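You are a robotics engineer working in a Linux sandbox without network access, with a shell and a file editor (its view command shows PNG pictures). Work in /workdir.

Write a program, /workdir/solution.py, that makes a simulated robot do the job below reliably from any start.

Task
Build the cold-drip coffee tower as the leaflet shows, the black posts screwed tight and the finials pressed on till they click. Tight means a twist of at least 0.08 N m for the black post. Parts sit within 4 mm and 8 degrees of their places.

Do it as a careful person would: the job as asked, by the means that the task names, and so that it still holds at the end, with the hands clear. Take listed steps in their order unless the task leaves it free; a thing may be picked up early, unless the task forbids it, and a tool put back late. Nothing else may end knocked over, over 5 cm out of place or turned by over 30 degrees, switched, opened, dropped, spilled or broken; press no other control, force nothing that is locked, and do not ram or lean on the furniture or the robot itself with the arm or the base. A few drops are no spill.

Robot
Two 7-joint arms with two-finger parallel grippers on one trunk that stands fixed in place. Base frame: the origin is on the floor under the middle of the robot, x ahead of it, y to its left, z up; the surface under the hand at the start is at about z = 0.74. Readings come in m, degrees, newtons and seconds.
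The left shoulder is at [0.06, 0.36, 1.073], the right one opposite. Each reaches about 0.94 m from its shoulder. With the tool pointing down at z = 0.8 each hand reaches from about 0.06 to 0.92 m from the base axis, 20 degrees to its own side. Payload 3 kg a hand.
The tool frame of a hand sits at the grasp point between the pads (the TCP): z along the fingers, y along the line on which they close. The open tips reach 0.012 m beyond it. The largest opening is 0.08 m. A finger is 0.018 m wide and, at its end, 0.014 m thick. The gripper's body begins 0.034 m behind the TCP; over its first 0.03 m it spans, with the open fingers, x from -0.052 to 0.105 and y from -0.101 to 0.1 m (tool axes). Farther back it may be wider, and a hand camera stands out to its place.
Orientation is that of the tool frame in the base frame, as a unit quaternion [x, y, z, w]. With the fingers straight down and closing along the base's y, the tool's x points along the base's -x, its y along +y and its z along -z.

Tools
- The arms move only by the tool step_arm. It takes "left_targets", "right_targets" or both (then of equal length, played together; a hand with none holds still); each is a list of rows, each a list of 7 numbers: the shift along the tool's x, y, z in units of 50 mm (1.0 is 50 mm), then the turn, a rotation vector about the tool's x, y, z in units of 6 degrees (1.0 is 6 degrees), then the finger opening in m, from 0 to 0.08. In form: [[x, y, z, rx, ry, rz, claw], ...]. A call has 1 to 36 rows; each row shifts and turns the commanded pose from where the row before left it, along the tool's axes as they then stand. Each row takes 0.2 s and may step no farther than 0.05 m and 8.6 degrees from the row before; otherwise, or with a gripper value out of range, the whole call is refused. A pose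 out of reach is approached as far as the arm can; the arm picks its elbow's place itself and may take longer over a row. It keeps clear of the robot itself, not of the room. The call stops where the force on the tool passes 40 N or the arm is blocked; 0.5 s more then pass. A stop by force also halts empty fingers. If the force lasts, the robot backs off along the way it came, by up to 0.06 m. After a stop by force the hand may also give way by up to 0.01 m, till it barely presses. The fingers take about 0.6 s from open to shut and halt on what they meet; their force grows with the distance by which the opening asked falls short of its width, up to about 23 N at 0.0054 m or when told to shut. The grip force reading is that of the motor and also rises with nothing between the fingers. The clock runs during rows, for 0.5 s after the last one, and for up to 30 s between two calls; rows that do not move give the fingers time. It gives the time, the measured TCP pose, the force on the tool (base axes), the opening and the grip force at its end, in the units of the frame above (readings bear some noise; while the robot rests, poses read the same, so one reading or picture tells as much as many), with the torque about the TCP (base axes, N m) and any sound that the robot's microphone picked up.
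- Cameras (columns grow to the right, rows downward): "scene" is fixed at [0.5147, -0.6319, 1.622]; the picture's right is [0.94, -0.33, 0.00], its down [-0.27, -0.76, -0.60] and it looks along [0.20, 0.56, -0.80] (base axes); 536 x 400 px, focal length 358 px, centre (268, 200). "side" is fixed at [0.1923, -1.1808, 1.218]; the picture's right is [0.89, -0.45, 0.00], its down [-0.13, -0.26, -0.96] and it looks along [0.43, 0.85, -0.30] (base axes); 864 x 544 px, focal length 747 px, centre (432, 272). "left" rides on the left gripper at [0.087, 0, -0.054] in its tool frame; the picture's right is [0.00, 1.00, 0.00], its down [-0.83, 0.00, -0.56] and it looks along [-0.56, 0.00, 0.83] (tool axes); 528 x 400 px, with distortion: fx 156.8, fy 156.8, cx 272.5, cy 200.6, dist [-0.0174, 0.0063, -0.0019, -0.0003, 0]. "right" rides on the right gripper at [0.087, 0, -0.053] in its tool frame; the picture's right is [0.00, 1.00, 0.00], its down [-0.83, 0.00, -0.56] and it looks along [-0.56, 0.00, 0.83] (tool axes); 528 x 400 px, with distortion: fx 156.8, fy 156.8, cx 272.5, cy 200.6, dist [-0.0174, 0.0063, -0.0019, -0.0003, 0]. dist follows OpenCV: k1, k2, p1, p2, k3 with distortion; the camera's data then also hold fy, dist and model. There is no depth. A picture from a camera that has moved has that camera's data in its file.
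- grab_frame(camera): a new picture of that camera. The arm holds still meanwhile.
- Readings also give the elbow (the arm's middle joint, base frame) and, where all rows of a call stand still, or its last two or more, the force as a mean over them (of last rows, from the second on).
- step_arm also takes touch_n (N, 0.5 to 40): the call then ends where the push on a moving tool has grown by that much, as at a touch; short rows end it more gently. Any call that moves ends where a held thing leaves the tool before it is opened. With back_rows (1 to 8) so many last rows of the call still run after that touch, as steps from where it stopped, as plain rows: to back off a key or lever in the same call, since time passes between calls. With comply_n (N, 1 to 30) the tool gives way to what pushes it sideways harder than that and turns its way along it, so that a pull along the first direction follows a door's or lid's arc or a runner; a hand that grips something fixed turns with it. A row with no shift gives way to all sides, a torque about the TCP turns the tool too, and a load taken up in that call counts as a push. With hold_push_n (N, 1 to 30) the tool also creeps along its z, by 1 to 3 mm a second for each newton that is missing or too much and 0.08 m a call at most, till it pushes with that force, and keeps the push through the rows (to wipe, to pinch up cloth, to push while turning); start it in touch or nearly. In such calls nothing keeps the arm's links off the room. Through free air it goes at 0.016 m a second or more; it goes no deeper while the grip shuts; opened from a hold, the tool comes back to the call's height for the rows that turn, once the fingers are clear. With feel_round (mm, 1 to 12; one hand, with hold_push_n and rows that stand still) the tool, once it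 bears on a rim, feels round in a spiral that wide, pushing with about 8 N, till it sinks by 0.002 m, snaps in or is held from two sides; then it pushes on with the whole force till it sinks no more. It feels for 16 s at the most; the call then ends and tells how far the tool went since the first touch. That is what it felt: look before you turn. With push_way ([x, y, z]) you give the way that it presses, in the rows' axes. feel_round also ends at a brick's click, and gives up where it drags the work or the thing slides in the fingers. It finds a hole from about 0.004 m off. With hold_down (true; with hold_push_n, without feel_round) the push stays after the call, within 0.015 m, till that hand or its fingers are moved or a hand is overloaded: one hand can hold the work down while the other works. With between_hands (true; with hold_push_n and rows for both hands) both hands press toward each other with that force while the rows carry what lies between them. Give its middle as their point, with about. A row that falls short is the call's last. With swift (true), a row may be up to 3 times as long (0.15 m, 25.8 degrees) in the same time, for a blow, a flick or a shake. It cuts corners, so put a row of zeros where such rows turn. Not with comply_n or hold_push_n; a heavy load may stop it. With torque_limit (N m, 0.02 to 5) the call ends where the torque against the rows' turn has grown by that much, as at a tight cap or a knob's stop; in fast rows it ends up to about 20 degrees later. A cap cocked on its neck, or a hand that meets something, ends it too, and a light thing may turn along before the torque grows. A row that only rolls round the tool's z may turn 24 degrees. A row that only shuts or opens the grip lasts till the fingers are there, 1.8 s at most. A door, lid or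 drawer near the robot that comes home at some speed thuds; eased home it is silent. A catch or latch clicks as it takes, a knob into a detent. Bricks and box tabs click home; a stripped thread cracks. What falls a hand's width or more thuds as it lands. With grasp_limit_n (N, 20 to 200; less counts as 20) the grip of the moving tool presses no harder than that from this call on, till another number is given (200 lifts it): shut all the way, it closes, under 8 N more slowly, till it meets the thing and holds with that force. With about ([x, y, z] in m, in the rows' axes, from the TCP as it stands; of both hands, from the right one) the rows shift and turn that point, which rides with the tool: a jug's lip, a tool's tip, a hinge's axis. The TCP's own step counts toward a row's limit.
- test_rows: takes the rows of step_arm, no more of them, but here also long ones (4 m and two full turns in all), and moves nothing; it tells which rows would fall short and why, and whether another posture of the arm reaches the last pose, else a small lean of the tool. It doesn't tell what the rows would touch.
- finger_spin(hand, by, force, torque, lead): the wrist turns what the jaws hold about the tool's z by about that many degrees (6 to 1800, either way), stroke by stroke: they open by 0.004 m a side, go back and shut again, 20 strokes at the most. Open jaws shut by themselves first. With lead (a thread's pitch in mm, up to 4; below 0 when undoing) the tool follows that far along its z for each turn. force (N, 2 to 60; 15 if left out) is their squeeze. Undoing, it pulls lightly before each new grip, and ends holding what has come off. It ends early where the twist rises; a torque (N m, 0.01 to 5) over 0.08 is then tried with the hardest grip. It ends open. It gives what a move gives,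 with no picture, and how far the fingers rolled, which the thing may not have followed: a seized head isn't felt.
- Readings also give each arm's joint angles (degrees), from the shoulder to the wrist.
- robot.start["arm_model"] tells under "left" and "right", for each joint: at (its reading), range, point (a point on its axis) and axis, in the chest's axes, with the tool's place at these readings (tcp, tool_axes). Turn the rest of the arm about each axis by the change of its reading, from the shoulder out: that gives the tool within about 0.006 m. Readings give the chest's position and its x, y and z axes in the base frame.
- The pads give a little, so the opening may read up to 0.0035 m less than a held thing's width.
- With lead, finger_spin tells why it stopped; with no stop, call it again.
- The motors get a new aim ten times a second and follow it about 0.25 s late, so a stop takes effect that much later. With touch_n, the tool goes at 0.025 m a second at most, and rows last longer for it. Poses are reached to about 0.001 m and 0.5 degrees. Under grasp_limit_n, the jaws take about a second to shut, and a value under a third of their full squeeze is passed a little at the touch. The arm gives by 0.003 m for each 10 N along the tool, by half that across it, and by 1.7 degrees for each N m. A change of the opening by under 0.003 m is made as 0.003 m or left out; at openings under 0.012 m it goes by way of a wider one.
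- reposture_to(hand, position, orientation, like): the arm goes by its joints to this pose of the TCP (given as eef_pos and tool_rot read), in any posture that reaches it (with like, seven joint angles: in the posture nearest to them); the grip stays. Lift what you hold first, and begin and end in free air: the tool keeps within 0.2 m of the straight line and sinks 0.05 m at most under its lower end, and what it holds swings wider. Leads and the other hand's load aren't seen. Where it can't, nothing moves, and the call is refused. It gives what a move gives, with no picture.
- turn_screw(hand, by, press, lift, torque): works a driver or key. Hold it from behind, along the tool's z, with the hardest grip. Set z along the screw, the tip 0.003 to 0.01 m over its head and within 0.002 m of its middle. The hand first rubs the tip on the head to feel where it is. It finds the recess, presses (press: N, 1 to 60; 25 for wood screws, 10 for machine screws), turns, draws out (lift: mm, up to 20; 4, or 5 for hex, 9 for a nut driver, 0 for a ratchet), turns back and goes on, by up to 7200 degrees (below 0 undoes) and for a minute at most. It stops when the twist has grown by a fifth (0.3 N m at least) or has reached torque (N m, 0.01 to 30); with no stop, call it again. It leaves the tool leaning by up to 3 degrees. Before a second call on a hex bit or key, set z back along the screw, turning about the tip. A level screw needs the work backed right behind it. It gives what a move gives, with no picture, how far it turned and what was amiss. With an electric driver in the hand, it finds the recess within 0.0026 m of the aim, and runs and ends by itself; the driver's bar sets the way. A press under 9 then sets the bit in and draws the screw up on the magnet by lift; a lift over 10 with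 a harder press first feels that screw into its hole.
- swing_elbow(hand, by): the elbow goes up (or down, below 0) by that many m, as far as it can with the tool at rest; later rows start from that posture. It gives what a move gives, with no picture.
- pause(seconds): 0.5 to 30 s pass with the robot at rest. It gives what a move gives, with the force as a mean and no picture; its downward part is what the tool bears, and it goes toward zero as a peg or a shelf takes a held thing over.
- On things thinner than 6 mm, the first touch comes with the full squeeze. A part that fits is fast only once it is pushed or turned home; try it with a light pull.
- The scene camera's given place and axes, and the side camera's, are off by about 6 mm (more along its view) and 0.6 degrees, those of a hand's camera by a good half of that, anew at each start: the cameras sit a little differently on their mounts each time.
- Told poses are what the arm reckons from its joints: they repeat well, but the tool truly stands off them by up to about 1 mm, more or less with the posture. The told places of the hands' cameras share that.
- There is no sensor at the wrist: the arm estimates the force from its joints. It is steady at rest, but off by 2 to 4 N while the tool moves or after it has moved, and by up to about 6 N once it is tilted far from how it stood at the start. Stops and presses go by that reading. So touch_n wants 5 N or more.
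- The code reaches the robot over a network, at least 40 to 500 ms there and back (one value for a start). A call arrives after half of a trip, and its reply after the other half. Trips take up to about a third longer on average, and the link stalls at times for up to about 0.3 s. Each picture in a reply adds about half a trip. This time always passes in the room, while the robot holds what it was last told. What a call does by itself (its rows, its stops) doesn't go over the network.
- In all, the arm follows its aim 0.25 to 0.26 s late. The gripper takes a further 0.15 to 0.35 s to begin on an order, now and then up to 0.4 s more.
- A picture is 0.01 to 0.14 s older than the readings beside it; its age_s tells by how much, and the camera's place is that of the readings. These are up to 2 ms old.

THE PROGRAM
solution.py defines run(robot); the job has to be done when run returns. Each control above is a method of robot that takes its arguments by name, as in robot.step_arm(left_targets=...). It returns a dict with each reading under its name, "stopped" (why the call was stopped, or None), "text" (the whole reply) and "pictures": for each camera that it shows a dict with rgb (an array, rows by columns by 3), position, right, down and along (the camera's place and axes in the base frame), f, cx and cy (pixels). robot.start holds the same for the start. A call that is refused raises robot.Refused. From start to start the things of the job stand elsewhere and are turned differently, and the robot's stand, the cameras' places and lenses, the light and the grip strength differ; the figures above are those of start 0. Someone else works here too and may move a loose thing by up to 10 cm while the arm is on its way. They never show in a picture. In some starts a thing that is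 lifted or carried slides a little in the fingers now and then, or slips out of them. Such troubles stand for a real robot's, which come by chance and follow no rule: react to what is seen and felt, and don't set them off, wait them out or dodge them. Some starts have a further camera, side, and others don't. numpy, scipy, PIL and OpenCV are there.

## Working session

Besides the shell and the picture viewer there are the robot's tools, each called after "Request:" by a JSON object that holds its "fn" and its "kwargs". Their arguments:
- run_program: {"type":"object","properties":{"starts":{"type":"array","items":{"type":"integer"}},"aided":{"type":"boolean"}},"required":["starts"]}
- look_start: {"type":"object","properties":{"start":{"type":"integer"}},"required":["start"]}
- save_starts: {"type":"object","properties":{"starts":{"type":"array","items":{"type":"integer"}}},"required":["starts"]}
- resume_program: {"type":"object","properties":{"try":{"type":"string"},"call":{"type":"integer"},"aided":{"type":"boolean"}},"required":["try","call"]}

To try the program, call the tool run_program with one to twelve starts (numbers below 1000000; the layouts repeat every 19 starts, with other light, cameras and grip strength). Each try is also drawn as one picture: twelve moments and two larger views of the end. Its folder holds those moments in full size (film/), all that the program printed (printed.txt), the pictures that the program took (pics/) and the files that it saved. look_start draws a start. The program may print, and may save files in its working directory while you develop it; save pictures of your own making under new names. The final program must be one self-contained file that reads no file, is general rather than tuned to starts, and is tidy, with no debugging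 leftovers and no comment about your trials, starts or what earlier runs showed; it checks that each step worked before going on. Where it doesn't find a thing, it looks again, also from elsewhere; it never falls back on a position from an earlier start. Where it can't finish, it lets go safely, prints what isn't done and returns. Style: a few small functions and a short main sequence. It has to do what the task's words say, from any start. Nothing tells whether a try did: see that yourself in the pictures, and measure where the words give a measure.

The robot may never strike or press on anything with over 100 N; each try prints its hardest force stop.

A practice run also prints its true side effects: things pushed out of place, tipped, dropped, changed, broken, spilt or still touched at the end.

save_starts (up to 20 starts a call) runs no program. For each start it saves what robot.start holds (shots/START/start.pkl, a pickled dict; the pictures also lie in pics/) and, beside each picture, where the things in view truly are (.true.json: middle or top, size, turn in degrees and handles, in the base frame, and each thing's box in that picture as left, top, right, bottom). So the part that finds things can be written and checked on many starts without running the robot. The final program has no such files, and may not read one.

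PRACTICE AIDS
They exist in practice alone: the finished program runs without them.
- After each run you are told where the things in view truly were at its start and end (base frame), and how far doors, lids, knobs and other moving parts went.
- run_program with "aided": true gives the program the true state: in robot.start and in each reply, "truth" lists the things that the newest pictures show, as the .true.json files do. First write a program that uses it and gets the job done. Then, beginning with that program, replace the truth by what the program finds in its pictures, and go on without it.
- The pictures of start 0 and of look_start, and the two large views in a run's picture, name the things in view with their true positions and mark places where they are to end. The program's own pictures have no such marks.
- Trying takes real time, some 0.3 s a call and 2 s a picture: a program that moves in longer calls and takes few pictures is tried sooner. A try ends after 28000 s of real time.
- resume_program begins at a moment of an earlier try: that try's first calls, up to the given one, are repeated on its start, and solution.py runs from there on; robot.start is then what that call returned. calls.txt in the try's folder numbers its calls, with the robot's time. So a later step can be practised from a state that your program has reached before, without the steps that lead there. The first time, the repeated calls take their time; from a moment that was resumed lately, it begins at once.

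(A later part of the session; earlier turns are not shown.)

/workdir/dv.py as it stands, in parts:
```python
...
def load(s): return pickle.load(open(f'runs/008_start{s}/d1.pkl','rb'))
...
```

View /workdir/pics/a.png

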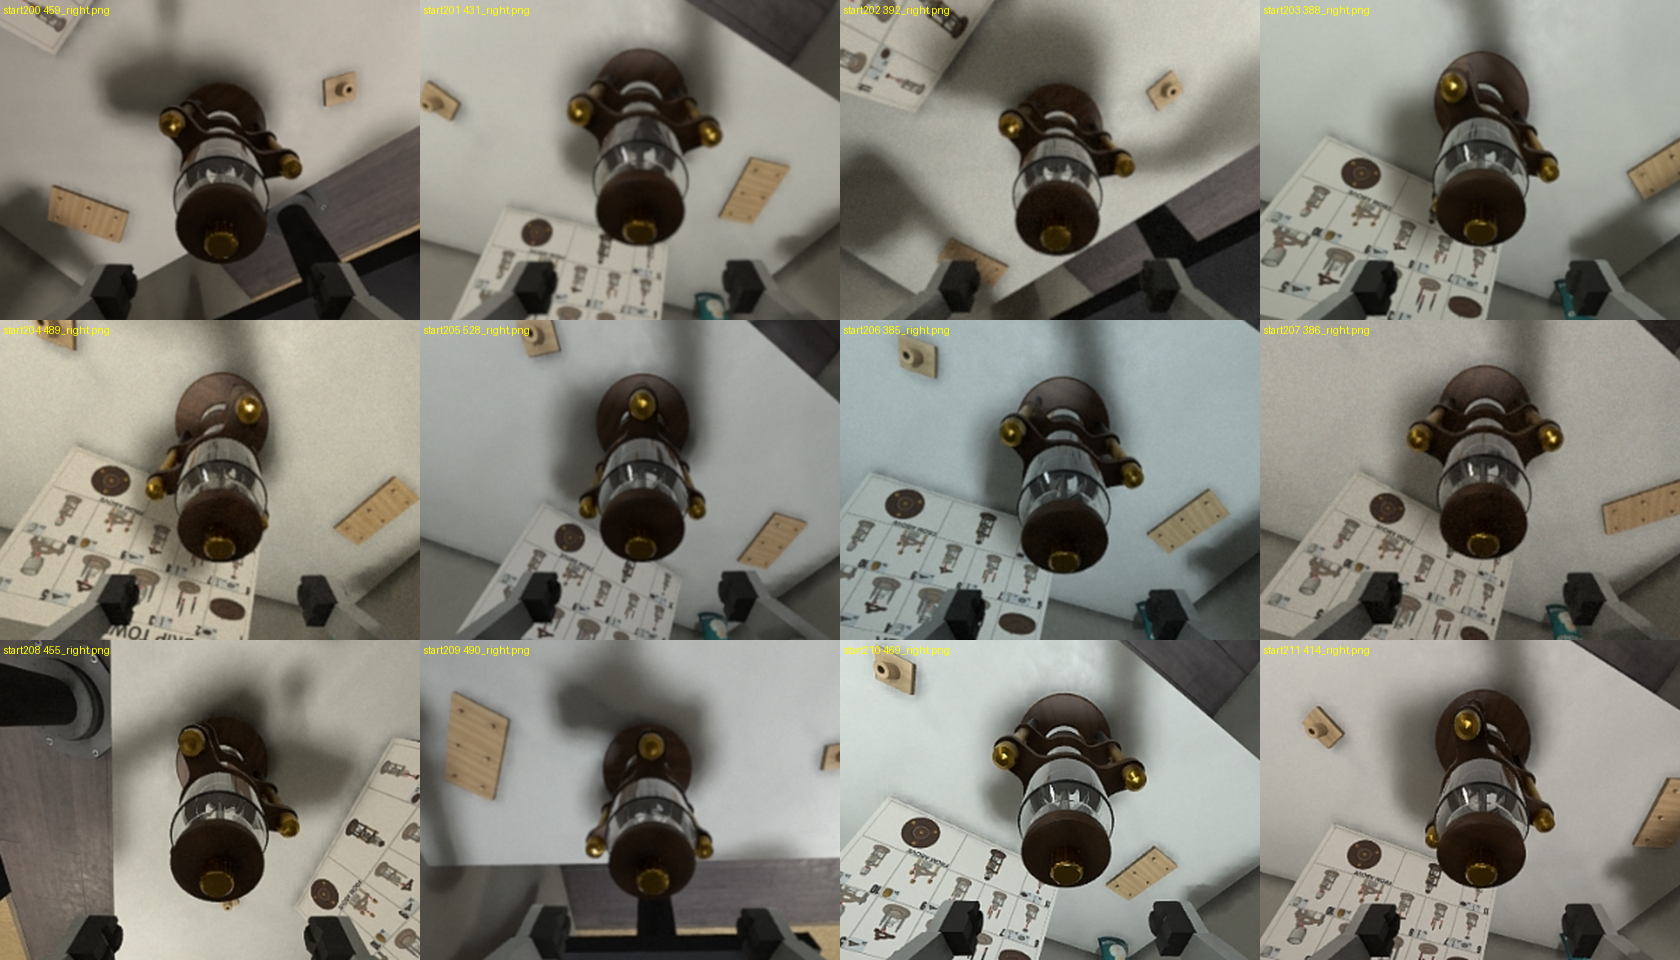

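```bash
cd /workdir && grep -h -i "spin" runs/021_start*/log.txt | cut -c1-260 | sed 's/[0-9]\+\.[0-9]\+ s//' | head -8; grep -h -i "finger_spin" runs/021_start*/log.txt | grep -o "stopped[^|]*" | sed 's/[0-9]\+/N/g' | sort | uniq -c | head; sed -n 1,70p src/zdev.py
```

```text
   #69 241s finger_spin  {'fingers rolled': 1110.0, 'strokes': 7}
   #70 277s finger_spin the twist at the wrist rose to the torque asked for {'fingers rolled': 326.0, 'strokes': 4}
   #86 376s finger_spin  {'fingers rolled': 1120.0, 'strokes': 7}
   #87 413s finger_spin the twist at the wrist rose to the torque asked for {'fingers rolled': 326.0, 'strokes': 4}
   #103 515s finger_spin  {'fingers rolled': 1060.0, 'strokes': 7}
   #104 558s finger_spin the twist at the wrist rose to the torque asked for {'fingers rolled': 364.0, 'strokes': 5}
   #82 269s finger_spin  {'fingers rolled': 1100.0, 'strokes': 7}
   #83 305s finger_spin the twist at the wrist rose to the torque asked for {'fingers rolled': 326.0, 'strokes': 4}


# ================================================================ development harness
import sys, pickle, time, traceback
np.set_printoptions(precision=1, suppress=True, linewidth=200)
NAME={'tower base':'base','three-armed shelf':'shelf','brass finial':'finial','ceramic filter':'filter','sprinkler plate':'sprinkler','flask lid':'lid','drip needle':'needle','small carafe':'carafe','grounds cup':'cup','water flask':'flask','black post':'black post','brass post':'brass post'}
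REC={'pics':[],'fits':[],'truth':[],'states':{},'arms':[]}
class Proxy:
    def __init__(s,r): s.r=r; s.start=r.start; s.Refused=r.Refused; s.n=0; s.truth=r.start.get('truth',[]); s.clock=0
    def __getattr__(s,name):
        def call(**kw):
            rep=getattr(s.r,name)(**kw); s.n+=1; s.clock=rep.get('clock',s.clock)
            if 'truth' in rep: s.truth=rep['truth'] if isinstance(rep['truth'],list) else rep['truth'].get('things',[])
            if name=='grab_frame':
                s.clock=s.clock
                REC['pics'].append(dict(rep['pictures'][kw['camera']],rgb=cv2.imencode('.png',np.asarray(rep['pictures'][kw['camera']]['rgb']))[1],call=s.n,side=kw['camera'],truth=s.truth)); rep['pictures'][kw['camera']]['no']=len(REC['pics'])-1
            else:
                REC['arms'].append((s.n,s.clock,name,*[np.r_[rep[a+'_eef_pos'],rep[a+'_tool_rot'],rep[a+'_elbow'],rep[a+'_joint angles'],rep[a+'_force'],rep[a+'_ft_torque'],rep[a+'_opening'],rep[a+'_grip_force']] for a in('left','right')]))
                extra={k:v for k,v in rep.items() if not k.startswith(('left','right','chest')) and k not in('text','clock','pictures','truth','stopped','taken','stops so far') and not k.startswith('stopped in')}
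                why=rep['stopped']
                if why and 'as much as was asked' in why: why='T'
                if why or extra: print('   #%d %.0fs'%(s.n,s.clock),name,(why or '')[:150],extra)
            return rep
        return call
def tpose(t):
    p=np.array([*t['centre'][:2],t['foot_top_z'][0]]); k=NAME[t['name']]
    if k=='shelf': p-=0.016*heading(t['yaw']+90)
    return upright(p,t['yaw']+90)
def vs_truth(kind,pose):
    c=[t for t in PX.truth if NAME.get(t['name'])==kind]
    if not c: return ''
    t=min(c,key=lambda t:np.linalg.norm(t['centre']-middle(kind,pose))); q=tpose(t)
    if t['tilt']>5 or pose.lean>5:
        e=middle(kind,pose)-t['centre']
        return 'miderr %s lean %.0f true %s'%(e*1e3,pose.lean,t['tilt']) if np.linalg.norm(e)<.06 else 'lean %.0f'%pose.lean
    if np.linalg.norm(q.p-pose.p)>0.04: return ''
    return 'err %s tilt %s'%((pose.p-q.p)*1e3,t['tilt'])+(' yaw %.1f'%wrap(pose.yaw-q.yaw,120) if kind in('base','shelf') else '')
_view=View.__init__
def _vinit(s,picture,camera,tool,opening):
    _view(s,picture,camera,tool,opening); REC['pics'][picture['no']].update(tool=(tool.p,tool.R),open=opening,camera=(camera.p,camera.R))
View.__init__=_vinit
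def note(tag,kind,*a):
    h='#%d %.0fs %s %s'%(PX.n,PX.clock,tag,kind)
    if a and isinstance(a[0],Fit):
        d=a[1].inverse()@a[0].pose; REC['fits'].append((len(REC['pics'])-1,tag,kind,(a[1].p,a[1].R),(a[0].pose.p,a[0].pose.R),a[0].support))
        print(h,'pic',len(REC['pics'])-1,'sup %.2f'%a[0].support,'moved',(a[0].pose.p-a[1].p)*1e3,turn_of(d.R),vs_truth(kind,a[2] if len(a)>2 else a[0].pose))
    elif a and isinstance(a[0],Hand):
        hd=a[0]; print(h,'f',hd.force,'open %.1f'%(hd.opening*1e3),'height %.1f'%(a[1]*1e3))
    elif a and isinstance(a[0],Plan):
        p=a[0]; print('=====',h,'cost %.2f'%p.cost,p.hand and p.hand.side,*(('take',p.take.p*1e3,'yaw %.0f pitch %.0f'%(p.take.yaw,180-p.take.lean),'put',p.put.p*1e3,'yaw %.0f pitch %.0f'%(p.put.yaw,180-p.put.lean)) if p.take and p.put else ()))
    elif a and isinstance(a[0],Bench):
        b=a[0]; REC['states']['survey']=dict(edges=b.edges,parts=[(p.kind,p.pose.p,p.pose.R) for p in [b.base]+b.parts]); print(h,np.array(b.edges)*1e3,[(hd.mount.p*1e3,turn_of(hd.mount.R),hd.offset*1e3) for hd in (b.left,b.right)])
        for p in [b.base]+b.parts: print('     ',p.kind,p.pose.p*1e3,'%.0f'%p.pose.yaw,vs_truth(p.kind,p.pose))
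    else: print(h,*a)
_run=run
def run(robot):
    global PX
    out=sys.stdout; sys.stdout=open('log.txt','w',buffering=1); PX=Proxy(robot); t0=time.time()
    try: _run(PX)
    except Exception: traceback.print_exc(file=sys.stdout); print('FAILED',traceback.format_exc().split('\n')[-2][:150],file=out)
    finally:
        print('wall %.0f sim %.0f calls %d'%(time.time()-t0,PX.clock,PX.n))
        import resource; print('peak MB',resource.getrusage(0).ru_maxrss//1024)
        pickle.dump(REC,open('rec.pkl','wb')); sys.stdout=out
_install=install
def install(bench,number):
    REC['states'][number,PX.n]=dict(edges=bench.edges,walls=bench.walls,fixtures=bench.fixtures,built=len(bench.built),parts=[(p.kind,p.pose.p,p.pose.R) for p in [bench.base]+bench.parts])
    try: return _install(bench,number)
    except Stuck:
        REC['states']['stuck']=dict(edges=bench.edges,walls=bench.walls,fixtures=bench.fixtures,built=len(bench.built),parts=[(p.kind,p.pose.p,p.pose.R) for p in [bench.base]+bench.parts]); raise
```

```bash
cd /workdir && cat > lastpics2.py <<'E'
import sys,glob,re,json
import numpy as np
from PIL import Image,ImageDraw
run=sys.argv[1]
ds=sorted(glob.glob(f'runs/{run}_start*'))
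W,H=420,320
im=Image.new('RGB',(4*W,3*H))
for i,d in enumerate(ds):
    ps=sorted(glob.glob(d+'/pics/*.png'))
    pos=[np.array(json.load(open(p[:-3]+'json'))['position']) for p in ps]
    # last low picture of the flask on the table is followed by the one over the tower
    k=len(ps)-1
    print(d,[ (p.split('/')[-1][:3],round(q[2],2)) for p,q in list(zip(ps,pos))[-12:]])
E
python lastpics2.py 024
```

```text
runs/024_start200 [('396', np.float64(0.85)), ('402', np.float64(1.06)), ('409', np.float64(1.08)), ('416', np.float64(0.93)), ('423', np.float64(1.13)), ('429', np.float64(1.14)), ('431', np.float64(0.84)), ('438', np.float64(1.14)), ('444', np.float64(1.15)), ('446', np.float64(0.97)), ('452', np.float64(1.26)), ('459', np.float64(1.17))]
runs/024_start201 [('368', np.float64(0.85)), ('374', np.float64(1.06)), ('380', np.float64(1.08)), ('387', np.float64(0.95)), ('395', np.float64(1.16)), ('401', np.float64(1.17)), ('403', np.float64(0.84)), ('409', np.float64(1.14)), ('415', np.float64(1.15)), ('417', np.float64(0.96)), ('424', np.float64(1.25)), ('431', np.float64(1.17))]
runs/024_start202 [('328', np.float64(0.85)), ('335', np.float64(1.06)), ('341', np.float64(1.08)), ('348', np.float64(0.93)), ('354', np.float64(1.13)), ('361', np.float64(1.14)), ('363', np.float64(0.84)), ('369', np.float64(1.14)), ('375', np.float64(1.15)), ('378', np.float64(0.97)), ('384', np.float64(1.26)), ('392', np.float64(1.18))]
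runs/024_start203 [('325', np.float64(0.85)), ('331', np.float64(1.06)), ('338', np.float64(1.08)), ('345', np.float64(0.93)), ('352', np.float64(1.13)), ('358', np.float64(1.14)), ('360', np.float64(0.85)), ('367', np.float64(1.14)), ('373', np.float64(1.15)), ('375', np.float64(0.96)), ('381', np.float64(1.25)), ('388', np.float64(1.17))]
runs/024_start204 [('436', np.float64(0.84)), ('447', np.float64(1.01)), ('449', np.float64(1.01)), ('451', np.float64(1.01)), ('454', np.float64(0.88)), ('456', np.float64(0.88)), ('460', np.float64(0.84)), ('467', np.float64(1.14)), ('473', np.float64(1.15)), ('475', np.float64(0.96)), ('481', np.float64(1.25)), ('489', np.float64(1.17))]
runs/024_start205 [('481', np.float64(0.85)), ('487', np.float64(1.14)), ('493', np.float64(1.15)), ('495', np.float64(0.96)), ('505', np.float64(1.01)), ('507', np.float64(1.01)), ('509', np.float64(1.01)), ('511', np.float64(1.0)), ('513', np.float64(1.0)), ('515', np.float64(0.96)), ('521', np.float64(1.25)), ('528', np.float64(1.17))]
runs/024_start206 [('322', np.float64(0.88)), ('328', np.float64(1.09)), ('334', np.float64(1.11)), ('342', np.float64(0.93)), ('348', np.float64(1.13)), ('354', np.float64(1.14)), ('356', np.float64(0.85)), ('363', np.float64(1.14)), ('370', np.float64(1.15)), ('372', np.float64(0.97)), ('378', np.float64(1.25)), ('385', np.float64(1.17))]
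runs/024_start207 [('322', np.float64(0.86)), ('329', np.float64(1.07)), ('335', np.float64(1.09)), ('342', np.float64(0.92)), ('348', np.float64(1.13)), ('354', np.float64(1.14)), ('357', np.float64(0.85)), ('364', np.float64(1.14)), ('370', np.float64(1.15)), ('372', np.float64(0.96)), ('378', np.float64(1.25)), ('386', np.float64(1.17))]
runs/024_start208 [('390', np.float64(0.85)), ('396', np.float64(1.06)), ('403', np.float64(1.08)), ('411', np.float64(0.92)), ('417', np.float64(1.13)), ('423', np.float64(1.14)), ('425', np.float64(0.84)), ('432', np.float64(1.14)), ('438', np.float64(1.15)), ('440', np.float64(0.97)), ('447', np.float64(1.26)), ('455', np.float64(1.18))]
runs/024_start209 [('423', np.float64(0.86)), ('429', np.float64(1.07)), ('435', np.float64(1.09)), ('445', np.float64(0.92)), ('451', np.float64(1.13)), ('457', np.float64(1.14)), ('460', np.float64(0.85)), ('467', np.float64(1.14)), ('474', np.float64(1.15)), ('476', np.float64(0.97)), ('483', np.float64(1.26)), ('490', np.float64(1.18))]
runs/024_start210 [('405', np.float64(0.86)), ('411', np.float64(1.07)), ('417', np.float64(1.09)), ('425', np.float64(0.93)), ('431', np.float64(1.13)), ('437', np.float64(1.14)), ('440', np.float64(0.84)), ('447', np.float64(1.14)), ('454', np.float64(1.15)), ('456', np.float64(0.96)), ('462', np.float64(1.25)), ('469', np.float64(1.17))]
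runs/024_start211 [('348', np.float64(0.85)), ('354', np.float64(1.06)), ('360', np.float64(1.08)), ('368', np.float64(0.93)), ('375', np.float64(1.13)), ('381', np.float64(1.14)), ('383', np.float64(0.87)), ('392', np.float64(1.16)), ('398', np.float64(1.17)), ('401', np.float64(0.96)), ('407', np.float64(1.25)), ('414', np.float64(1.17))]
```

```bash
cd /workdir && cat > lastpics2.py <<'E'
import sys,glob,re,json
import numpy as np
from PIL import Image,ImageDraw
run=sys.argv[1]
ds=sorted(glob.glob(f'runs/{run}_start*'))
W,H=420,320
im=Image.new('RGB',(4*W,3*H))
for i,d in enumerate(ds):
    ps=sorted(glob.glob(d+'/pics/*.png'))
    z=[json.load(open(p[:-3]+'json'))['position'][2] for p in ps]
    k=max(k for k in range(3,len(z)-1) if 1.05<z[k-1]<1.10 and 1.07<z[k]<1.115 and z[k]>z[k-1]+.01)
    p=Image.open(ps[k]).convert('RGB'); w,h=p.size
    p=p.crop((w//2-190,0,w//2+190,290)).resize((W,H),Image.LANCZOS)
    ImageDraw.Draw(p).text((4,4),d[-8:]+' '+ps[k].split('/')[-1],fill=(255,255,0))
    im.paste(p,((i%4)*W,(i//4)*H))
im.save('pics/a.png')
E
python lastpics2.py 024
```

```text
(no output)
```

View /workdir/pics/a.png

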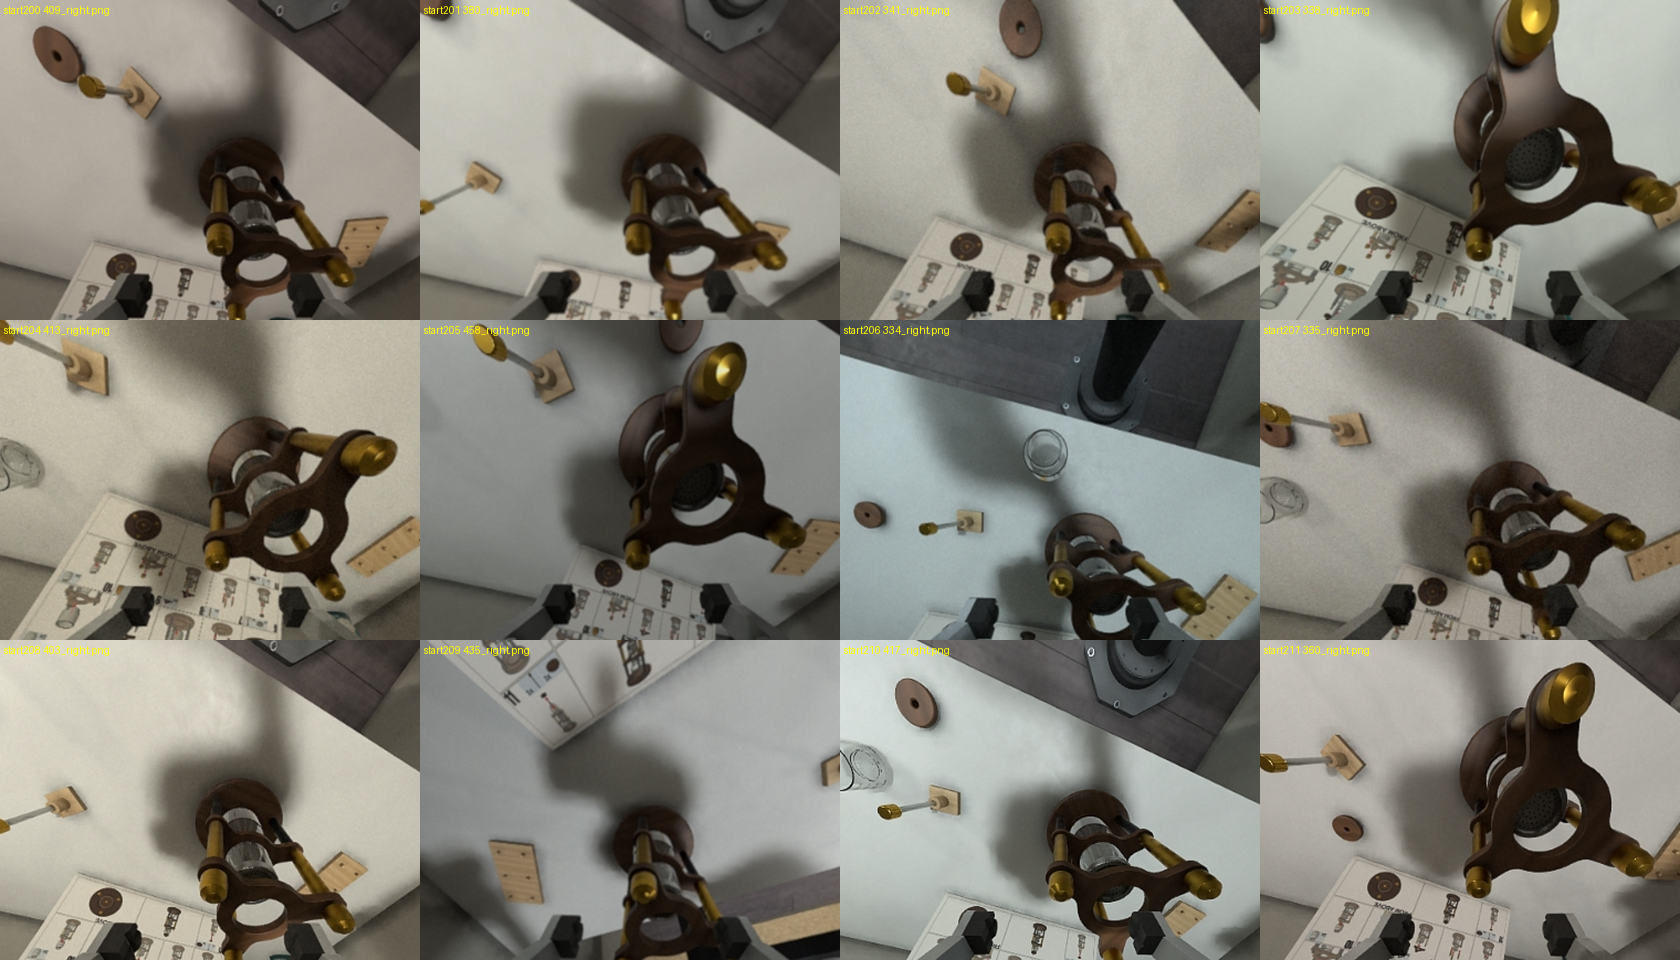

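Request:
{"fn": "run_program", "kwargs": {"starts": [212,213,214,215,216,217,218,219,220,221,222,223]}}

```text
start 212: the program ran to its end; ended at 967 s after 344 calls; force stops 0; side effects: none; picture: runs/025_start212/film.png
truly, at the start (base frame, m): tower base middle [0.717, 0.055, 0.756], turned 170.0 degrees; three-armed shelf middle [0.523, 0.068, 0.745], turned 96.0 degrees; three-armed shelf middle [0.59, 0.255, 0.745], turned -107.0 degrees; brass post middle [0.665, 0.386, 0.805], turned -64.0 degrees; brass post middle [0.719, 0.413, 0.805], turned -64.0 degrees; brass post middle [0.773, 0.439, 0.805], turned -64.0 degrees; small carafe middle [0.823, -0.281, 0.784], turned -131.0 degrees; grounds cup middle [0.511, -0.344, 0.77], turned 122.0 degrees; ceramic filter middle [0.516, -0.176, 0.765], turned -87.0 degrees; sprinkler plate middle [0.738, -0.123, 0.747], turned -168.0 degrees; water flask middle [0.769, -0.426, 0.788], turned 147.0 degrees; flask lid middle [0.633, -0.353, 0.748], turned 120.0 degrees; drip needle middle [0.66, -0.233, 0.813], turned -86.0 degrees; black post middle [0.642, 0.433, 0.816], turned -64.0 degrees; brass finial middle [0.547, -0.272, 0.75], turned -154.0 degrees; black post middle [0.696, 0.459, 0.816], turned -64.0 degrees
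truly, at the end (base frame, m): tower base middle [0.716, 0.055, 0.756], turned 169.0 degrees; three-armed shelf middle [0.704, 0.066, 0.869], turned 49.0 degrees; three-armed shelf middle [0.731, 0.06, 0.965], turned -71.0 degrees; brass post middle [0.777, 0.076, 0.927], turned -115.0 degrees; brass post middle [0.667, 0.097, 0.927], turned -115.0 degrees; brass post middle [0.703, -0.008, 0.927], turned -164.0 degrees; small carafe middle [0.716, 0.055, 0.804], turned -112.0 degrees; grounds cup middle [0.716, 0.056, 0.89], turned 152.0 degrees; ceramic filter middle [0.717, 0.056, 0.888], turned -78.0 degrees; sprinkler plate middle [0.716, 0.056, 0.922], turned -119.0 degrees; water flask middle [0.716, 0.054, 1.004], turned -83.0 degrees; flask lid middle [0.717, 0.054, 1.054], turned 8.0 degrees; drip needle middle [0.717, 0.054, 1.017], turned 84.0 degrees; black post middle [0.776, 0.076, 0.824], turned -105.0 degrees; brass finial middle [0.667, 0.097, 0.981], turned -126.0 degrees; black post middle [0.667, 0.097, 0.824], turned -71.0 degrees

start 213: the program ran to its end; ended at 1090 s after 414 calls; force stops 0; side effects: none; picture: runs/025_start213/film.png
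truly, at the start (base frame, m): tower base middle [0.729, -0.042, 0.756], turned -102.0 degrees; three-armed shelf middle [0.522, -0.007, 0.745], turned -164.0 degrees; three-armed shelf middle [0.739, 0.161, 0.745], turned 65.0 degrees; brass post middle [0.566, 0.305, 0.805], turned -62.0 degrees; brass post middle [0.619, 0.334, 0.805], turned -62.0 degrees; brass post middle [0.672, 0.362, 0.805], turned -62.0 degrees; small carafe middle [0.799, -0.205, 0.784], turned -167.0 degrees; grounds cup middle [0.804, -0.371, 0.77], turned -47.0 degrees; ceramic filter middle [0.504, -0.159, 0.765], turned 90.0 degrees; sprinkler plate middle [0.467, -0.415, 0.747], turned 35.0 degrees; water flask middle [0.603, -0.2, 0.788], turned 94.0 degrees; flask lid middle [0.623, -0.398, 0.748], turned 95.0 degrees; drip needle middle [0.667, -0.308, 0.813], turned -79.0 degrees; black post middle [0.542, 0.351, 0.816], turned -62.0 degrees; brass finial middle [0.495, -0.276, 0.75], turned -97.0 degrees; black post middle [0.595, 0.379, 0.816], turned -62.0 degrees
truly, at the end (base frame, m): tower base middle [0.693, -0.007, 0.756], turned -90.0 degrees; three-armed shelf middle [0.685, -0.021, 0.965], turned 150.0 degrees; three-armed shelf middle [0.686, 0.007, 0.869], turned 31.0 degrees; brass post middle [0.758, -0.007, 0.927], turned -121.0 degrees; brass post middle [0.661, 0.048, 0.927], turned -131.0 degrees; brass post middle [0.662, -0.063, 0.927], turned 28.0 degrees; small carafe middle [0.693, -0.007, 0.804], turned -176.0 degrees; grounds cup middle [0.694, -0.007, 0.89], turned -14.0 degrees; ceramic filter middle [0.693, -0.006, 0.888], turned 120.0 degrees; sprinkler plate middle [0.693, -0.007, 0.922], turned 75.0 degrees; water flask middle [0.694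, -0.007, 1.004], turned 135.0 degrees; flask lid middle [0.694, -0.008, 1.054], turned 95.0 degrees; drip needle middle [0.693, -0.008, 1.017], turned -48.0 degrees; black post middle [0.757, -0.007, 0.824], turned -81.0 degrees; brass finial middle [0.661, 0.048, 0.981], turned -76.0 degrees; black post middle [0.661, 0.048, 0.824], turned -82.0 degrees
Trying again: the cup has slipped in the fingers.
Trying again: the brass post has slipped in the fingers.

start 214: the program ran to its end; ended at 1231 s after 441 calls; force stops 0; side effects: none; picture: runs/025_start214/film.png
truly, at the start (base frame, m): tower base middle [0.681, -0.071, 0.756], turned -91.0 degrees; three-armed shelf middle [0.467, 0.165, 0.745], turned 75.0 degrees; three-armed shelf middle [0.751, 0.11, 0.745], turned -95.0 degrees; brass post middle [0.635, 0.232, 0.805], turned -63.0 degrees; brass post middle [0.688, 0.259, 0.805], turned -63.0 degrees; brass post middle [0.742, 0.287, 0.805], turned -63.0 degrees; small carafe middle [0.788, -0.246, 0.784], turned 6.0 degrees; grounds cup middle [0.484, -0.499, 0.77], turned -88.0 degrees; ceramic filter middle [0.502, -0.013, 0.765], turned -50.0 degrees; sprinkler plate middle [0.543, -0.201, 0.747], turned 86.0 degrees; water flask middle [0.713, -0.614, 0.788], turned -175.0 degrees; flask lid middle [0.894, -0.419, 0.748], turned -16.0 degrees; drip needle middle [0.675, -0.355, 0.813], turned -106.0 degrees; black post middle [0.611, 0.278, 0.816], turned -63.0 degrees; brass finial middle [0.442, -0.206, 0.75], turned -102.0 degrees; black post middle [0.664, 0.306, 0.816], turned -63.0 degrees
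truly, at the end (base frame, m): tower base middle [0.659, -0.048, 0.756], turned -85.0 degrees; three-armed shelf middle [0.653, -0.062, 0.965], turned 155.0 degrees; three-armed shelf middle [0.676, -0.046, 0.869], turned -85.0 degrees; brass post middle [0.723, -0.042, 0.927], turned -128.0 degrees; brass post middle [0.623, 0.004, 0.927], turned -132.0 degrees; brass post middle [0.632, -0.106, 0.927], turned -179.0 degrees; small carafe middle [0.66, -0.048, 0.804], turned 12.0 degrees; grounds cup middle [0.66, -0.048, 0.89], turned -44.0 degrees; ceramic filter middle [0.66, -0.048, 0.888], turned -55.0 degrees; sprinkler plate middle [0.66, -0.048, 0.922], turned 91.0 degrees; water flask middle [0.659, -0.047, 1.004], turned -130.0 degrees; flask lid middle [0.66, -0.047, 1.054], turned -123.0 degrees; drip needle middle [0.66, -0.047, 1.017], turned -80.0 degrees; black post middle [0.723, -0.042, 0.824], turned -85.0 degrees; brass finial middle [0.623, 0.004, 0.981], turned -86.0 degrees; black post middle [0.622, 0.004, 0.824], turned -86.0 degrees
Trying again: the brass post has slipped in the fingers.
Trying again: the brass post has slipped in the fingers.
Trying again: the shelf has slipped in the fingers.

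start 215: the program ran to its end; ended at 1010 s after 370 calls; force stops 0; side effects: none; picture: runs/025_start215/film.png
truly, at the start (base frame, m): tower base middle [0.786, -0.08, 0.756], turned -92.0 degrees; three-armed shelf middle [0.638, 0.122, 0.745], turned 89.0 degrees; three-armed shelf middle [0.824, 0.108, 0.745], turned -101.0 degrees; brass post middle [0.633, 0.234, 0.805], turned -76.0 degrees; brass post middle [0.692, 0.248, 0.805], turned -76.0 degrees; brass post middle [0.75, 0.263, 0.805], turned -76.0 degrees; small carafe middle [0.889, -0.294, 0.784], turned -150.0 degrees; grounds cup middle [0.568, -0.416, 0.77], turned -67.0 degrees; ceramic filter middle [0.644, -0.22, 0.765], turned 0.0 degrees; sprinkler plate middle [0.582, -0.085, 0.747], turned 49.0 degrees; water flask middle [0.808, -0.421, 0.788], turned 5.0 degrees; flask lid middle [0.694, -0.576, 0.748], turned 57.0 degrees; drip needle middle [0.652, -0.34, 0.813], turned -80.0 degrees; black post middle [0.621, 0.284, 0.816], turned -76.0 degrees; brass finial middle [0.696, -0.213, 0.75], turned 138.0 degrees; black post middle [0.679, 0.299, 0.816], turned -76.0 degrees
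truly, at the end (base frame, m): tower base middle [0.684, -0.024, 0.756], turned -62.0 degrees; three-armed shelf middle [0.671, -0.015, 0.965], turned 58.0 degrees; three-armed shelf middle [0.699, -0.016, 0.869], turned -63.0 degrees; brass post middle [0.682, -0.088, 0.927], turned -158.0 degrees; brass post middle [0.63, 0.011, 0.927], turned -79.0 degrees; brass post middle [0.741, 0.006, 0.927], turned -78.0 degrees; small carafe middle [0.684, -0.023, 0.804], turned 137.0 degrees; grounds cup middle [0.685, -0.024, 0.89], turned -39.0 degrees; ceramic filter middle [0.684, -0.024, 0.888], turned -10.0 degrees; sprinkler plate middle [0.684, -0.023, 0.922], turned 43.0 degrees; water flask middle [0.685, -0.023, 1.004], turned 33.0 degrees; flask lid middle [0.685, -0.024, 1.054], turned 104.0 degrees; drip needle middle [0.685, -0.024, 1.017], turned -52.0 degrees; black post middle [0.741, 0.006, 0.824], turned -90.0 degrees; brass finial middle [0.63, 0.011, 0.981], turned 125.0 degrees; black post middle [0.63, 0.011, 0.824], turned -87.0 degrees

start 216: the program ran to its end; ended at 1076 s after 395 calls; force stops 0; side effects: none; picture: runs/025_start216/film.png
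truly, at the start (base frame, m): tower base middle [0.689, -0.051, 0.756], turned -89.0 degrees; three-armed shelf middle [0.506, 0.157, 0.745], turned -78.0 degrees; three-armed shelf middle [0.662, 0.196, 0.745], turned -96.0 degrees; brass post middle [0.664, 0.315, 0.805], turned -66.0 degrees; brass post middle [0.719, 0.34, 0.805], turned -66.0 degrees; brass post middle [0.774, 0.364, 0.805], turned -66.0 degrees; small carafe middle [0.675, -0.211, 0.784], turned -160.0 degrees; grounds cup middle [0.514, -0.484, 0.77], turned 128.0 degrees; ceramic filter middle [0.475, -0.035, 0.765], turned 149.0 degrees; sprinkler plate middle [0.877, -0.332, 0.747], turned 103.0 degrees; water flask middle [0.746, -0.502, 0.788], turned 61.0 degrees; flask lid middle [0.507, -0.175, 0.748], turned 91.0 degrees; drip needle middle [0.659, -0.313, 0.813], turned -94.0 degrees; black post middle [0.643, 0.363, 0.816], turned -66.0 degrees; brass finial middle [0.6, -0.31, 0.75], turned -23.0 degrees; black post middle [0.698, 0.387, 0.816], turned -66.0 degrees
truly, at the end (base frame, m): tower base middle [0.672, -0.031, 0.756], turned -89.0 degrees; three-armed shelf middle [0.665, -0.045, 0.869], turned 151.0 degrees; three-armed shelf middle [0.689, -0.03, 0.965], turned -89.0 degrees; brass post middle [0.736, -0.03, 0.927], turned -115.0 degrees; brass post middle [0.639, 0.024, 0.927], turned -115.0 degrees; brass post middle [0.641, -0.087, 0.927], turned -25.0 degrees; small carafe middle [0.673, -0.031, 0.804], turned 88.0 degrees; grounds cup middle [0.672, -0.03, 0.89], turned 165.0 degrees; ceramic filter middle [0.671, -0.031, 0.888], turned 140.0 degrees; sprinkler plate middle [0.671, -0.031, 0.922], turned -56.0 degrees; water flask middle [0.673, -0.03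, 1.004], turned 103.0 degrees; flask lid middle [0.673, -0.03, 1.054], turned 106.0 degrees; drip needle middle [0.672, -0.03, 1.017], turned -63.0 degrees; black post middle [0.736, -0.03, 0.824], turned -82.0 degrees; brass finial middle [0.641, -0.087, 0.981], turned -140.0 degrees; black post middle [0.639, 0.024, 0.824], turned -79.0 degrees
Trying again: the carafe has slipped in the fingers.
Trying again: the cup is not where it was.

start 217: the program ran to its end; ended at 995 s after 371 calls; force stops 0; side effects: none; picture: runs/025_start217/film.png
truly, at the start (base frame, m): tower base middle [0.68, -0.049, 0.756], turned -86.0 degrees; three-armed shelf middle [0.57, 0.176, 0.745], turned -84.0 degrees; three-armed shelf middle [0.757, 0.165, 0.745], turned -100.0 degrees; brass post middle [0.705, 0.331, 0.805], turned -107.0 degrees; brass post middle [0.763, 0.314, 0.805], turned -107.0 degrees; brass post middle [0.82, 0.297, 0.805], turned -107.0 degrees; small carafe middle [0.747, -0.206, 0.784], turned 8.0 degrees; grounds cup middle [0.799, -0.462, 0.77], turned 30.0 degrees; ceramic filter middle [0.675, -0.433, 0.765], turned -119.0 degrees; sprinkler plate middle [0.775, -0.339, 0.747], turned -52.0 degrees; water flask middle [0.587, -0.532, 0.788], turned -72.0 degrees; flask lid middle [0.563, -0.33, 0.748], turned -96.0 degrees; drip needle middle [0.663, -0.207, 0.813], turned -95.0 degrees; black post middle [0.72, 0.381, 0.816], turned -107.0 degrees; brass finial middle [0.542, -0.026, 0.75], turned -138.0 degrees; black post middle [0.778, 0.364, 0.816], turned -107.0 degrees
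truly, at the end (base frame, m): tower base middle [0.678, -0.049, 0.756], turned -86.0 degrees; three-armed shelf middle [0.695, -0.047, 0.869], turned -86.0 degrees; three-armed shelf middle [0.671, -0.063, 0.965], turned 154.0 degrees; brass post middle [0.742, -0.044, 0.927], turned -112.0 degrees; brass post middle [0.643, 0.005, 0.927], turned -114.0 degrees; brass post middle [0.65, -0.106, 0.927], turned 137.0 degrees; small carafe middle [0.678, -0.048, 0.804], turned -28.0 degrees; grounds cup middle [0.679, -0.048, 0.89], turned 64.0 degrees; sprinkler plate middle [0.679, -0.048, 0.922], turned -29.0 degrees; water flask middle [0.677, -0.048, 1.004], turned -26.0 degrees; flask lid middle [0.676, -0.048, 1.054], turned -71.0 degrees; drip needle middle [0.676, -0.048, 1.017], turned -141.0 degrees; black post middle [0.65, -0.106, 0.824], turned 49.0 degrees; brass finial middle [0.642, 0.005, 0.981], turned -117.0 degrees; black post middle [0.643, 0.005, 0.824], turned -71.0 degrees; brass finial middle [0.65, -0.106, 0.981], turned 46.0 degrees

start 218: the program ran to its end; ended at 993 s after 361 calls; force stops 0; side effects: none; picture: runs/025_start218/film.png
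truly, at the start (base frame, m): tower base middle [0.63, -0.099, 0.756], turned -95.0 degrees; three-armed shelf middle [0.483, 0.106, 0.745], turned -123.0 degrees; three-armed shelf middle [0.689, 0.148, 0.745], turned -164.0 degrees; brass post middle [0.585, 0.274, 0.805], turned -70.0 degrees; brass post middle [0.642, 0.294, 0.805], turned -70.0 degrees; brass post middle [0.698, 0.315, 0.805], turned -70.0 degrees; small carafe middle [0.718, -0.262, 0.784], turned -169.0 degrees; grounds cup middle [0.618, -0.485, 0.77], turned 171.0 degrees; ceramic filter middle [0.773, -0.143, 0.765], turned -68.0 degrees; sprinkler plate middle [0.467, -0.066, 0.747], turned 31.0 degrees; water flask middle [0.502, -0.592, 0.788], turned 26.0 degrees; flask lid middle [0.815, -0.359, 0.748], turned 81.0 degrees; drip needle middle [0.523, -0.35, 0.813], turned -103.0 degrees; black post middle [0.567, 0.323, 0.816], turned -70.0 degrees; brass finial middle [0.636, -0.236, 0.75], turned -72.0 degrees; black post middle [0.624, 0.343, 0.816], turned -70.0 degrees
truly, at the end (base frame, m): tower base middle [0.625, -0.097, 0.756], turned -98.0 degrees; three-armed shelf middle [0.642, -0.099, 0.869], turned -98.0 degrees; three-armed shelf middle [0.615, -0.109, 0.965], turned 142.0 degrees; brass post middle [0.601, -0.038, 0.927], turned -118.0 degrees; brass post middle [0.586, -0.148, 0.927], turned -138.0 degrees; brass post middle [0.689, -0.106, 0.927], turned -28.0 degrees; small carafe middle [0.625, -0.098, 0.804], turned 174.0 degrees; grounds cup middle [0.626, -0.096, 0.89], turned -157.0 degrees; ceramic filter middle [0.624, -0.097, 0.888], turned -56.0 degrees; sprinkler plate middle [0.625, -0.097, 0.922], turned 41.0 degrees; water flask middle [0.625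, -0.096, 1.004], turned 78.0 degrees; flask lid middle [0.625, -0.096, 1.054], turned 93.0 degrees; drip needle middle [0.625, -0.096, 1.017], turned -80.0 degrees; black post middle [0.601, -0.038, 0.824], turned -95.0 degrees; brass finial middle [0.586, -0.148, 0.981], turned -170.0 degrees; black post middle [0.586, -0.148, 0.824], turned -108.0 degrees
Trying again: the black post has slipped in the fingers.

start 219: the program ran to its end; ended at 1034 s after 367 calls; force stops 0; side effects: none; picture: runs/025_start219/film.png
truly, at the start (base frame, m): tower base middle [0.75, -0.047, 0.756], turned -85.0 degrees; three-armed shelf middle [0.654, 0.177, 0.745], turned 111.0 degrees; three-armed shelf middle [0.833, 0.164, 0.745], turned -15.0 degrees; brass post middle [0.669, 0.312, 0.805], turned -58.0 degrees; brass post middle [0.72, 0.344, 0.805], turned -58.0 degrees; brass post middle [0.77, 0.376, 0.805], turned -58.0 degrees; small carafe middle [0.589, -0.099, 0.784], turned 112.0 degrees; grounds cup middle [0.906, -0.375, 0.77], turned -132.0 degrees; ceramic filter middle [0.891, -0.034, 0.765], turned 138.0 degrees; sprinkler plate middle [0.859, -0.254, 0.747], turned -120.0 degrees; water flask middle [0.748, -0.546, 0.788], turned 168.0 degrees; flask lid middle [0.644, -0.307, 0.748], turned 180.0 degrees; drip needle middle [0.637, -0.199, 0.813], turned -109.0 degrees; black post middle [0.641, 0.356, 0.816], turned -58.0 degrees; brass finial middle [0.681, -0.431, 0.75], turned 86.0 degrees; black post middle [0.692, 0.388, 0.816], turned -58.0 degrees
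truly, at the end (base frame, m): tower base middle [0.693, 0.015, 0.756], turned -83.0 degrees; three-armed shelf middle [0.686, 0.0, 0.965], turned 157.0 degrees; three-armed shelf middle [0.709, 0.016, 0.869], turned -83.0 degrees; brass post middle [0.756, 0.022, 0.927], turned -111.0 degrees; brass post middle [0.654, 0.066, 0.927], turned -102.0 degrees; brass post middle [0.667, -0.044, 0.927], turned -81.0 degrees; small carafe middle [0.693, 0.015, 0.804], turned 50.0 degrees; grounds cup middle [0.694, 0.014, 0.89], turned 35.0 degrees; ceramic filter middle [0.693, 0.014, 0.888], turned -116.0 degrees; sprinkler plate middle [0.693, 0.014, 0.922], turned 128.0 degrees; water flask middle [0.694, 0.016, 1.004], turned -145.0 degrees; flask lid middle [0.693, 0.015, 1.054], turned -114.0 degrees; drip needle middle [0.694, 0.015, 1.017], turned 18.0 degrees; black post middle [0.756, 0.022, 0.824], turned -81.0 degrees; brass finial middle [0.654, 0.066, 0.981], turned 153.0 degrees; black post middle [0.654, 0.066, 0.824], turned -64.0 degrees

start 220: the program ran to its end; ended at 1025 s after 386 calls; force stops 0; side effects: none; picture: runs/025_start220/film.png
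truly, at the start (base frame, m): tower base middle [0.775, -0.199, 0.756], turned 152.0 degrees; three-armed shelf middle [0.575, 0.075, 0.745], turned -100.0 degrees; three-armed shelf middle [0.787, 0.069, 0.745], turned -124.0 degrees; brass post middle [0.662, 0.205, 0.805], turned -78.0 degrees; brass post middle [0.721, 0.218, 0.805], turned -78.0 degrees; brass post middle [0.78, 0.23, 0.805], turned -78.0 degrees; small carafe middle [0.909, -0.42, 0.784], turned -157.0 degrees; grounds cup middle [0.59, -0.16, 0.77], turned -98.0 degrees; ceramic filter middle [0.618, -0.275, 0.765], turned -97.0 degrees; sprinkler plate middle [0.542, -0.297, 0.747], turned 3.0 degrees; water flask middle [0.888, -0.593, 0.788], turned 122.0 degrees; flask lid middle [0.556, -0.455, 0.748], turned 32.0 degrees; drip needle middle [0.794, -0.398, 0.813], turned -109.0 degrees; black post middle [0.652, 0.256, 0.816], turned -78.0 degrees; brass finial middle [0.616, -0.067, 0.75], turned -98.0 degrees; black post middle [0.71, 0.268, 0.816], turned -78.0 degrees
truly, at the end (base frame, m): tower base middle [0.646, -0.076, 0.756], turned 160.0 degrees; three-armed shelf middle [0.662, -0.073, 0.965], turned -80.0 degrees; three-armed shelf middle [0.641, -0.091, 0.869], turned 160.0 degrees; brass post middle [0.624, -0.136, 0.927], turned -177.0 degrees; brass post middle [0.605, -0.027, 0.927], turned -88.0 degrees; brass post middle [0.709, -0.065, 0.927], turned -79.0 degrees; small carafe middle [0.646, -0.076, 0.804], turned 63.0 degrees; grounds cup middle [0.647, -0.076, 0.89], turned -87.0 degrees; ceramic filter middle [0.647, -0.077, 0.888], turned -67.0 degrees; sprinkler plate middle [0.646, -0.077, 0.922], turned 22.0 degrees; water flask middle [0.647,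 -0.076, 1.004], turned 2.0 degrees; flask lid middle [0.647, -0.076, 1.054], turned 75.0 degrees; drip needle middle [0.647, -0.076, 1.017], turned -79.0 degrees; black post middle [0.605, -0.027, 0.824], turned -86.0 degrees; brass finial middle [0.709, -0.065, 0.981], turned -107.0 degrees; black post middle [0.709, -0.065, 0.824], turned -72.0 degrees

start 221: the program ran to its end; ended at 938 s after 340 calls; force stops 0; side effects: none; picture: runs/025_start221/film.png
truly, at the start (base frame, m): tower base middle [0.667, 0.052, 0.756], turned -84.0 degrees; three-armed shelf middle [0.457, 0.243, 0.745], turned 70.0 degrees; three-armed shelf middle [0.686, 0.246, 0.745], turned -72.0 degrees; brass post middle [0.49, 0.399, 0.805], turned -73.0 degrees; brass post middle [0.547, 0.416, 0.805], turned -73.0 degrees; brass post middle [0.605, 0.433, 0.805], turned -73.0 degrees; small carafe middle [0.733, -0.116, 0.784], turned -41.0 degrees; grounds cup middle [0.704, -0.242, 0.77], turned -178.0 degrees; ceramic filter middle [0.61, -0.29, 0.765], turned 142.0 degrees; sprinkler plate middle [0.434, -0.15, 0.747], turned 80.0 degrees; water flask middle [0.579, -0.379, 0.788], turned -6.0 degrees; flask lid middle [0.519, -0.136, 0.748], turned 2.0 degrees; drip needle middle [0.602, -0.142, 0.813], turned -87.0 degrees; black post middle [0.475, 0.448, 0.816], turned -73.0 degrees; brass finial middle [0.492, -0.282, 0.75], turned -112.0 degrees; black post middle [0.532, 0.466, 0.816], turned -73.0 degrees
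truly, at the end (base frame, m): tower base middle [0.668, 0.053, 0.756], turned -87.0 degrees; three-armed shelf middle [0.66, 0.039, 0.965], turned 153.0 degrees; three-armed shelf middle [0.684, 0.054, 0.869], turned -87.0 degrees; brass post middle [0.732, 0.056, 0.927], turned -121.0 degrees; brass post middle [0.633, 0.107, 0.927], turned -121.0 degrees; brass post middle [0.638, -0.004, 0.927], turned 19.0 degrees; small carafe middle [0.668, 0.053, 0.804], turned -67.0 degrees; grounds cup middle [0.668, 0.053, 0.89], turned -155.0 degrees; ceramic filter middle [0.668, 0.053, 0.888], turned -95.0 degrees; sprinkler plate middle [0.668, 0.053, 0.922], turned 82.0 degrees; water flask middle [0.668, 0.053, 1.004], turned 28.0 degrees; flask lid middle [0.668, 0.053, 1.054], turned 35.0 degrees; drip needle middle [0.668, 0.054, 1.017], turned 26.0 degrees; black post middle [0.732, 0.056, 0.824], turned -80.0 degrees; brass finial middle [0.732, 0.056, 0.981], turned -159.0 degrees; black post middle [0.633, 0.106, 0.824], turned -150.0 degrees

start 222: the program ran to its end; ended at 994 s after 383 calls; force stops 0; side effects: none; picture: runs/025_start222/film.png
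truly, at the start (base frame, m): tower base middle [0.68, 0.002, 0.756], turned -100.0 degrees; three-armed shelf middle [0.442, 0.109, 0.745], turned 74.0 degrees; three-armed shelf middle [0.739, 0.223, 0.745], turned 131.0 degrees; brass post middle [0.516, 0.407, 0.805], turned -108.0 degrees; brass post middle [0.573, 0.388, 0.805], turned -108.0 degrees; brass post middle [0.63, 0.369, 0.805], turned -108.0 degrees; small carafe middle [0.67, -0.17, 0.784], turned -101.0 degrees; grounds cup middle [0.5, -0.412, 0.77], turned -77.0 degrees; ceramic filter middle [0.509, -0.073, 0.765], turned -44.0 degrees; sprinkler plate middle [0.81, -0.315, 0.747], turned -179.0 degrees; water flask middle [0.518, -0.299, 0.788], turned 163.0 degrees; flask lid middle [0.715, -0.359, 0.748], turned 86.0 degrees; drip needle middle [0.519, -0.183, 0.813], turned -71.0 degrees; black post middle [0.533, 0.456, 0.816], turned -108.0 degrees; brass finial middle [0.604, 0.169, 0.75], turned 20.0 degrees; black post middle [0.59, 0.437, 0.816], turned -108.0 degrees
truly, at the end (base frame, m): tower base middle [0.676, 0.004, 0.756], turned -103.0 degrees; three-armed shelf middle [0.665, -0.008, 0.869], turned 137.0 degrees; three-armed shelf middle [0.665, -0.008, 0.965], turned 137.0 degrees; brass post middle [0.657, 0.065, 0.927], turned -111.0 degrees; brass post middle [0.739, -0.01, 0.927], turned 33.0 degrees; brass post middle [0.633, -0.043, 0.927], turned -148.0 degrees; small carafe middle [0.677, 0.004, 0.804], turned -134.0 degrees; grounds cup middle [0.676, 0.004, 0.89], turned 10.0 degrees; ceramic filter middle [0.675, 0.003, 0.888], turned -69.0 degrees; sprinkler plate middle [0.675, 0.003, 0.922], turned -152.0 degrees; water flask middle [0.676, 0.004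, 1.004], turned 141.0 degrees; flask lid middle [0.675, 0.003, 1.054], turned 112.0 degrees; drip needle middle [0.675, 0.003, 1.017], turned -64.0 degrees; black post middle [0.739, -0.01, 0.824], turned 149.0 degrees; brass finial middle [0.657, 0.065, 0.981], turned -13.0 degrees; black post middle [0.633, -0.043, 0.824], turned -88.0 degrees
Trying again: the brass post has slipped in the fingers.

start 223: the program ran to its end; ended at 977 s after 364 calls; force stops 0; side effects: none; picture: runs/025_start223/film.png
truly, at the start (base frame, m): tower base middle [0.656, -0.09, 0.756], turned 102.0 degrees; three-armed shelf middle [0.431, 0.003, 0.745], turned -161.0 degrees; three-armed shelf middle [0.639, 0.116, 0.745], turned -14.0 degrees; brass post middle [0.621, 0.304, 0.805], turned -102.0 degrees; brass post middle [0.679, 0.292, 0.805], turned -102.0 degrees; brass post middle [0.738, 0.279, 0.805], turned -102.0 degrees; small carafe middle [0.433, -0.329, 0.784], turned -7.0 degrees; grounds cup middle [0.716, -0.278, 0.77], turned -76.0 degrees; ceramic filter middle [0.664, -0.484, 0.765], turned 178.0 degrees; sprinkler plate middle [0.435, -0.177, 0.747], turned 75.0 degrees; water flask middle [0.771, -0.484, 0.788], turned 65.0 degrees; flask lid middle [0.548, -0.459, 0.748], turned 163.0 degrees; drip needle middle [0.597, -0.366, 0.813], turned -87.0 degrees; black post middle [0.632, 0.355, 0.816], turned -102.0 degrees; brass finial middle [0.538, -0.289, 0.75], turned 52.0 degrees; black post middle [0.691, 0.343, 0.816], turned -102.0 degrees
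truly, at the end (base frame, m): tower base middle [0.638, -0.084, 0.756], turned 96.0 degrees; three-armed shelf middle [0.648, -0.097, 0.869], turned -144.0 degrees; three-armed shelf middle [0.648, -0.097, 0.965], turned -144.0 degrees; brass post middle [0.665, -0.025, 0.927], turned -126.0 degrees; brass post middle [0.575, -0.091, 0.927], turned -105.0 degrees; brass post middle [0.676, -0.136, 0.927], turned -156.0 degrees; small carafe middle [0.638, -0.084, 0.804], turned 59.0 degrees; grounds cup middle [0.638, -0.083, 0.89], turned -52.0 degrees; ceramic filter middle [0.639, -0.082, 0.888], turned -146.0 degrees; sprinkler plate middle [0.638, -0.084, 0.922], turned 71.0 degrees; water flask middle [0.638, -0.084, 1.004], turned 91.0 degrees; flask lid middle [0.638, -0.084, 1.054], turned 160.0 degrees; drip needle middle [0.637, -0.084, 1.017], turned -61.0 degrees; black post middle [0.676, -0.136, 0.824], turned 117.0 degrees; brass finial middle [0.575, -0.091, 0.981], turned 98.0 degrees; black post middle [0.575, -0.091, 0.824], turned -56.0 degrees
```

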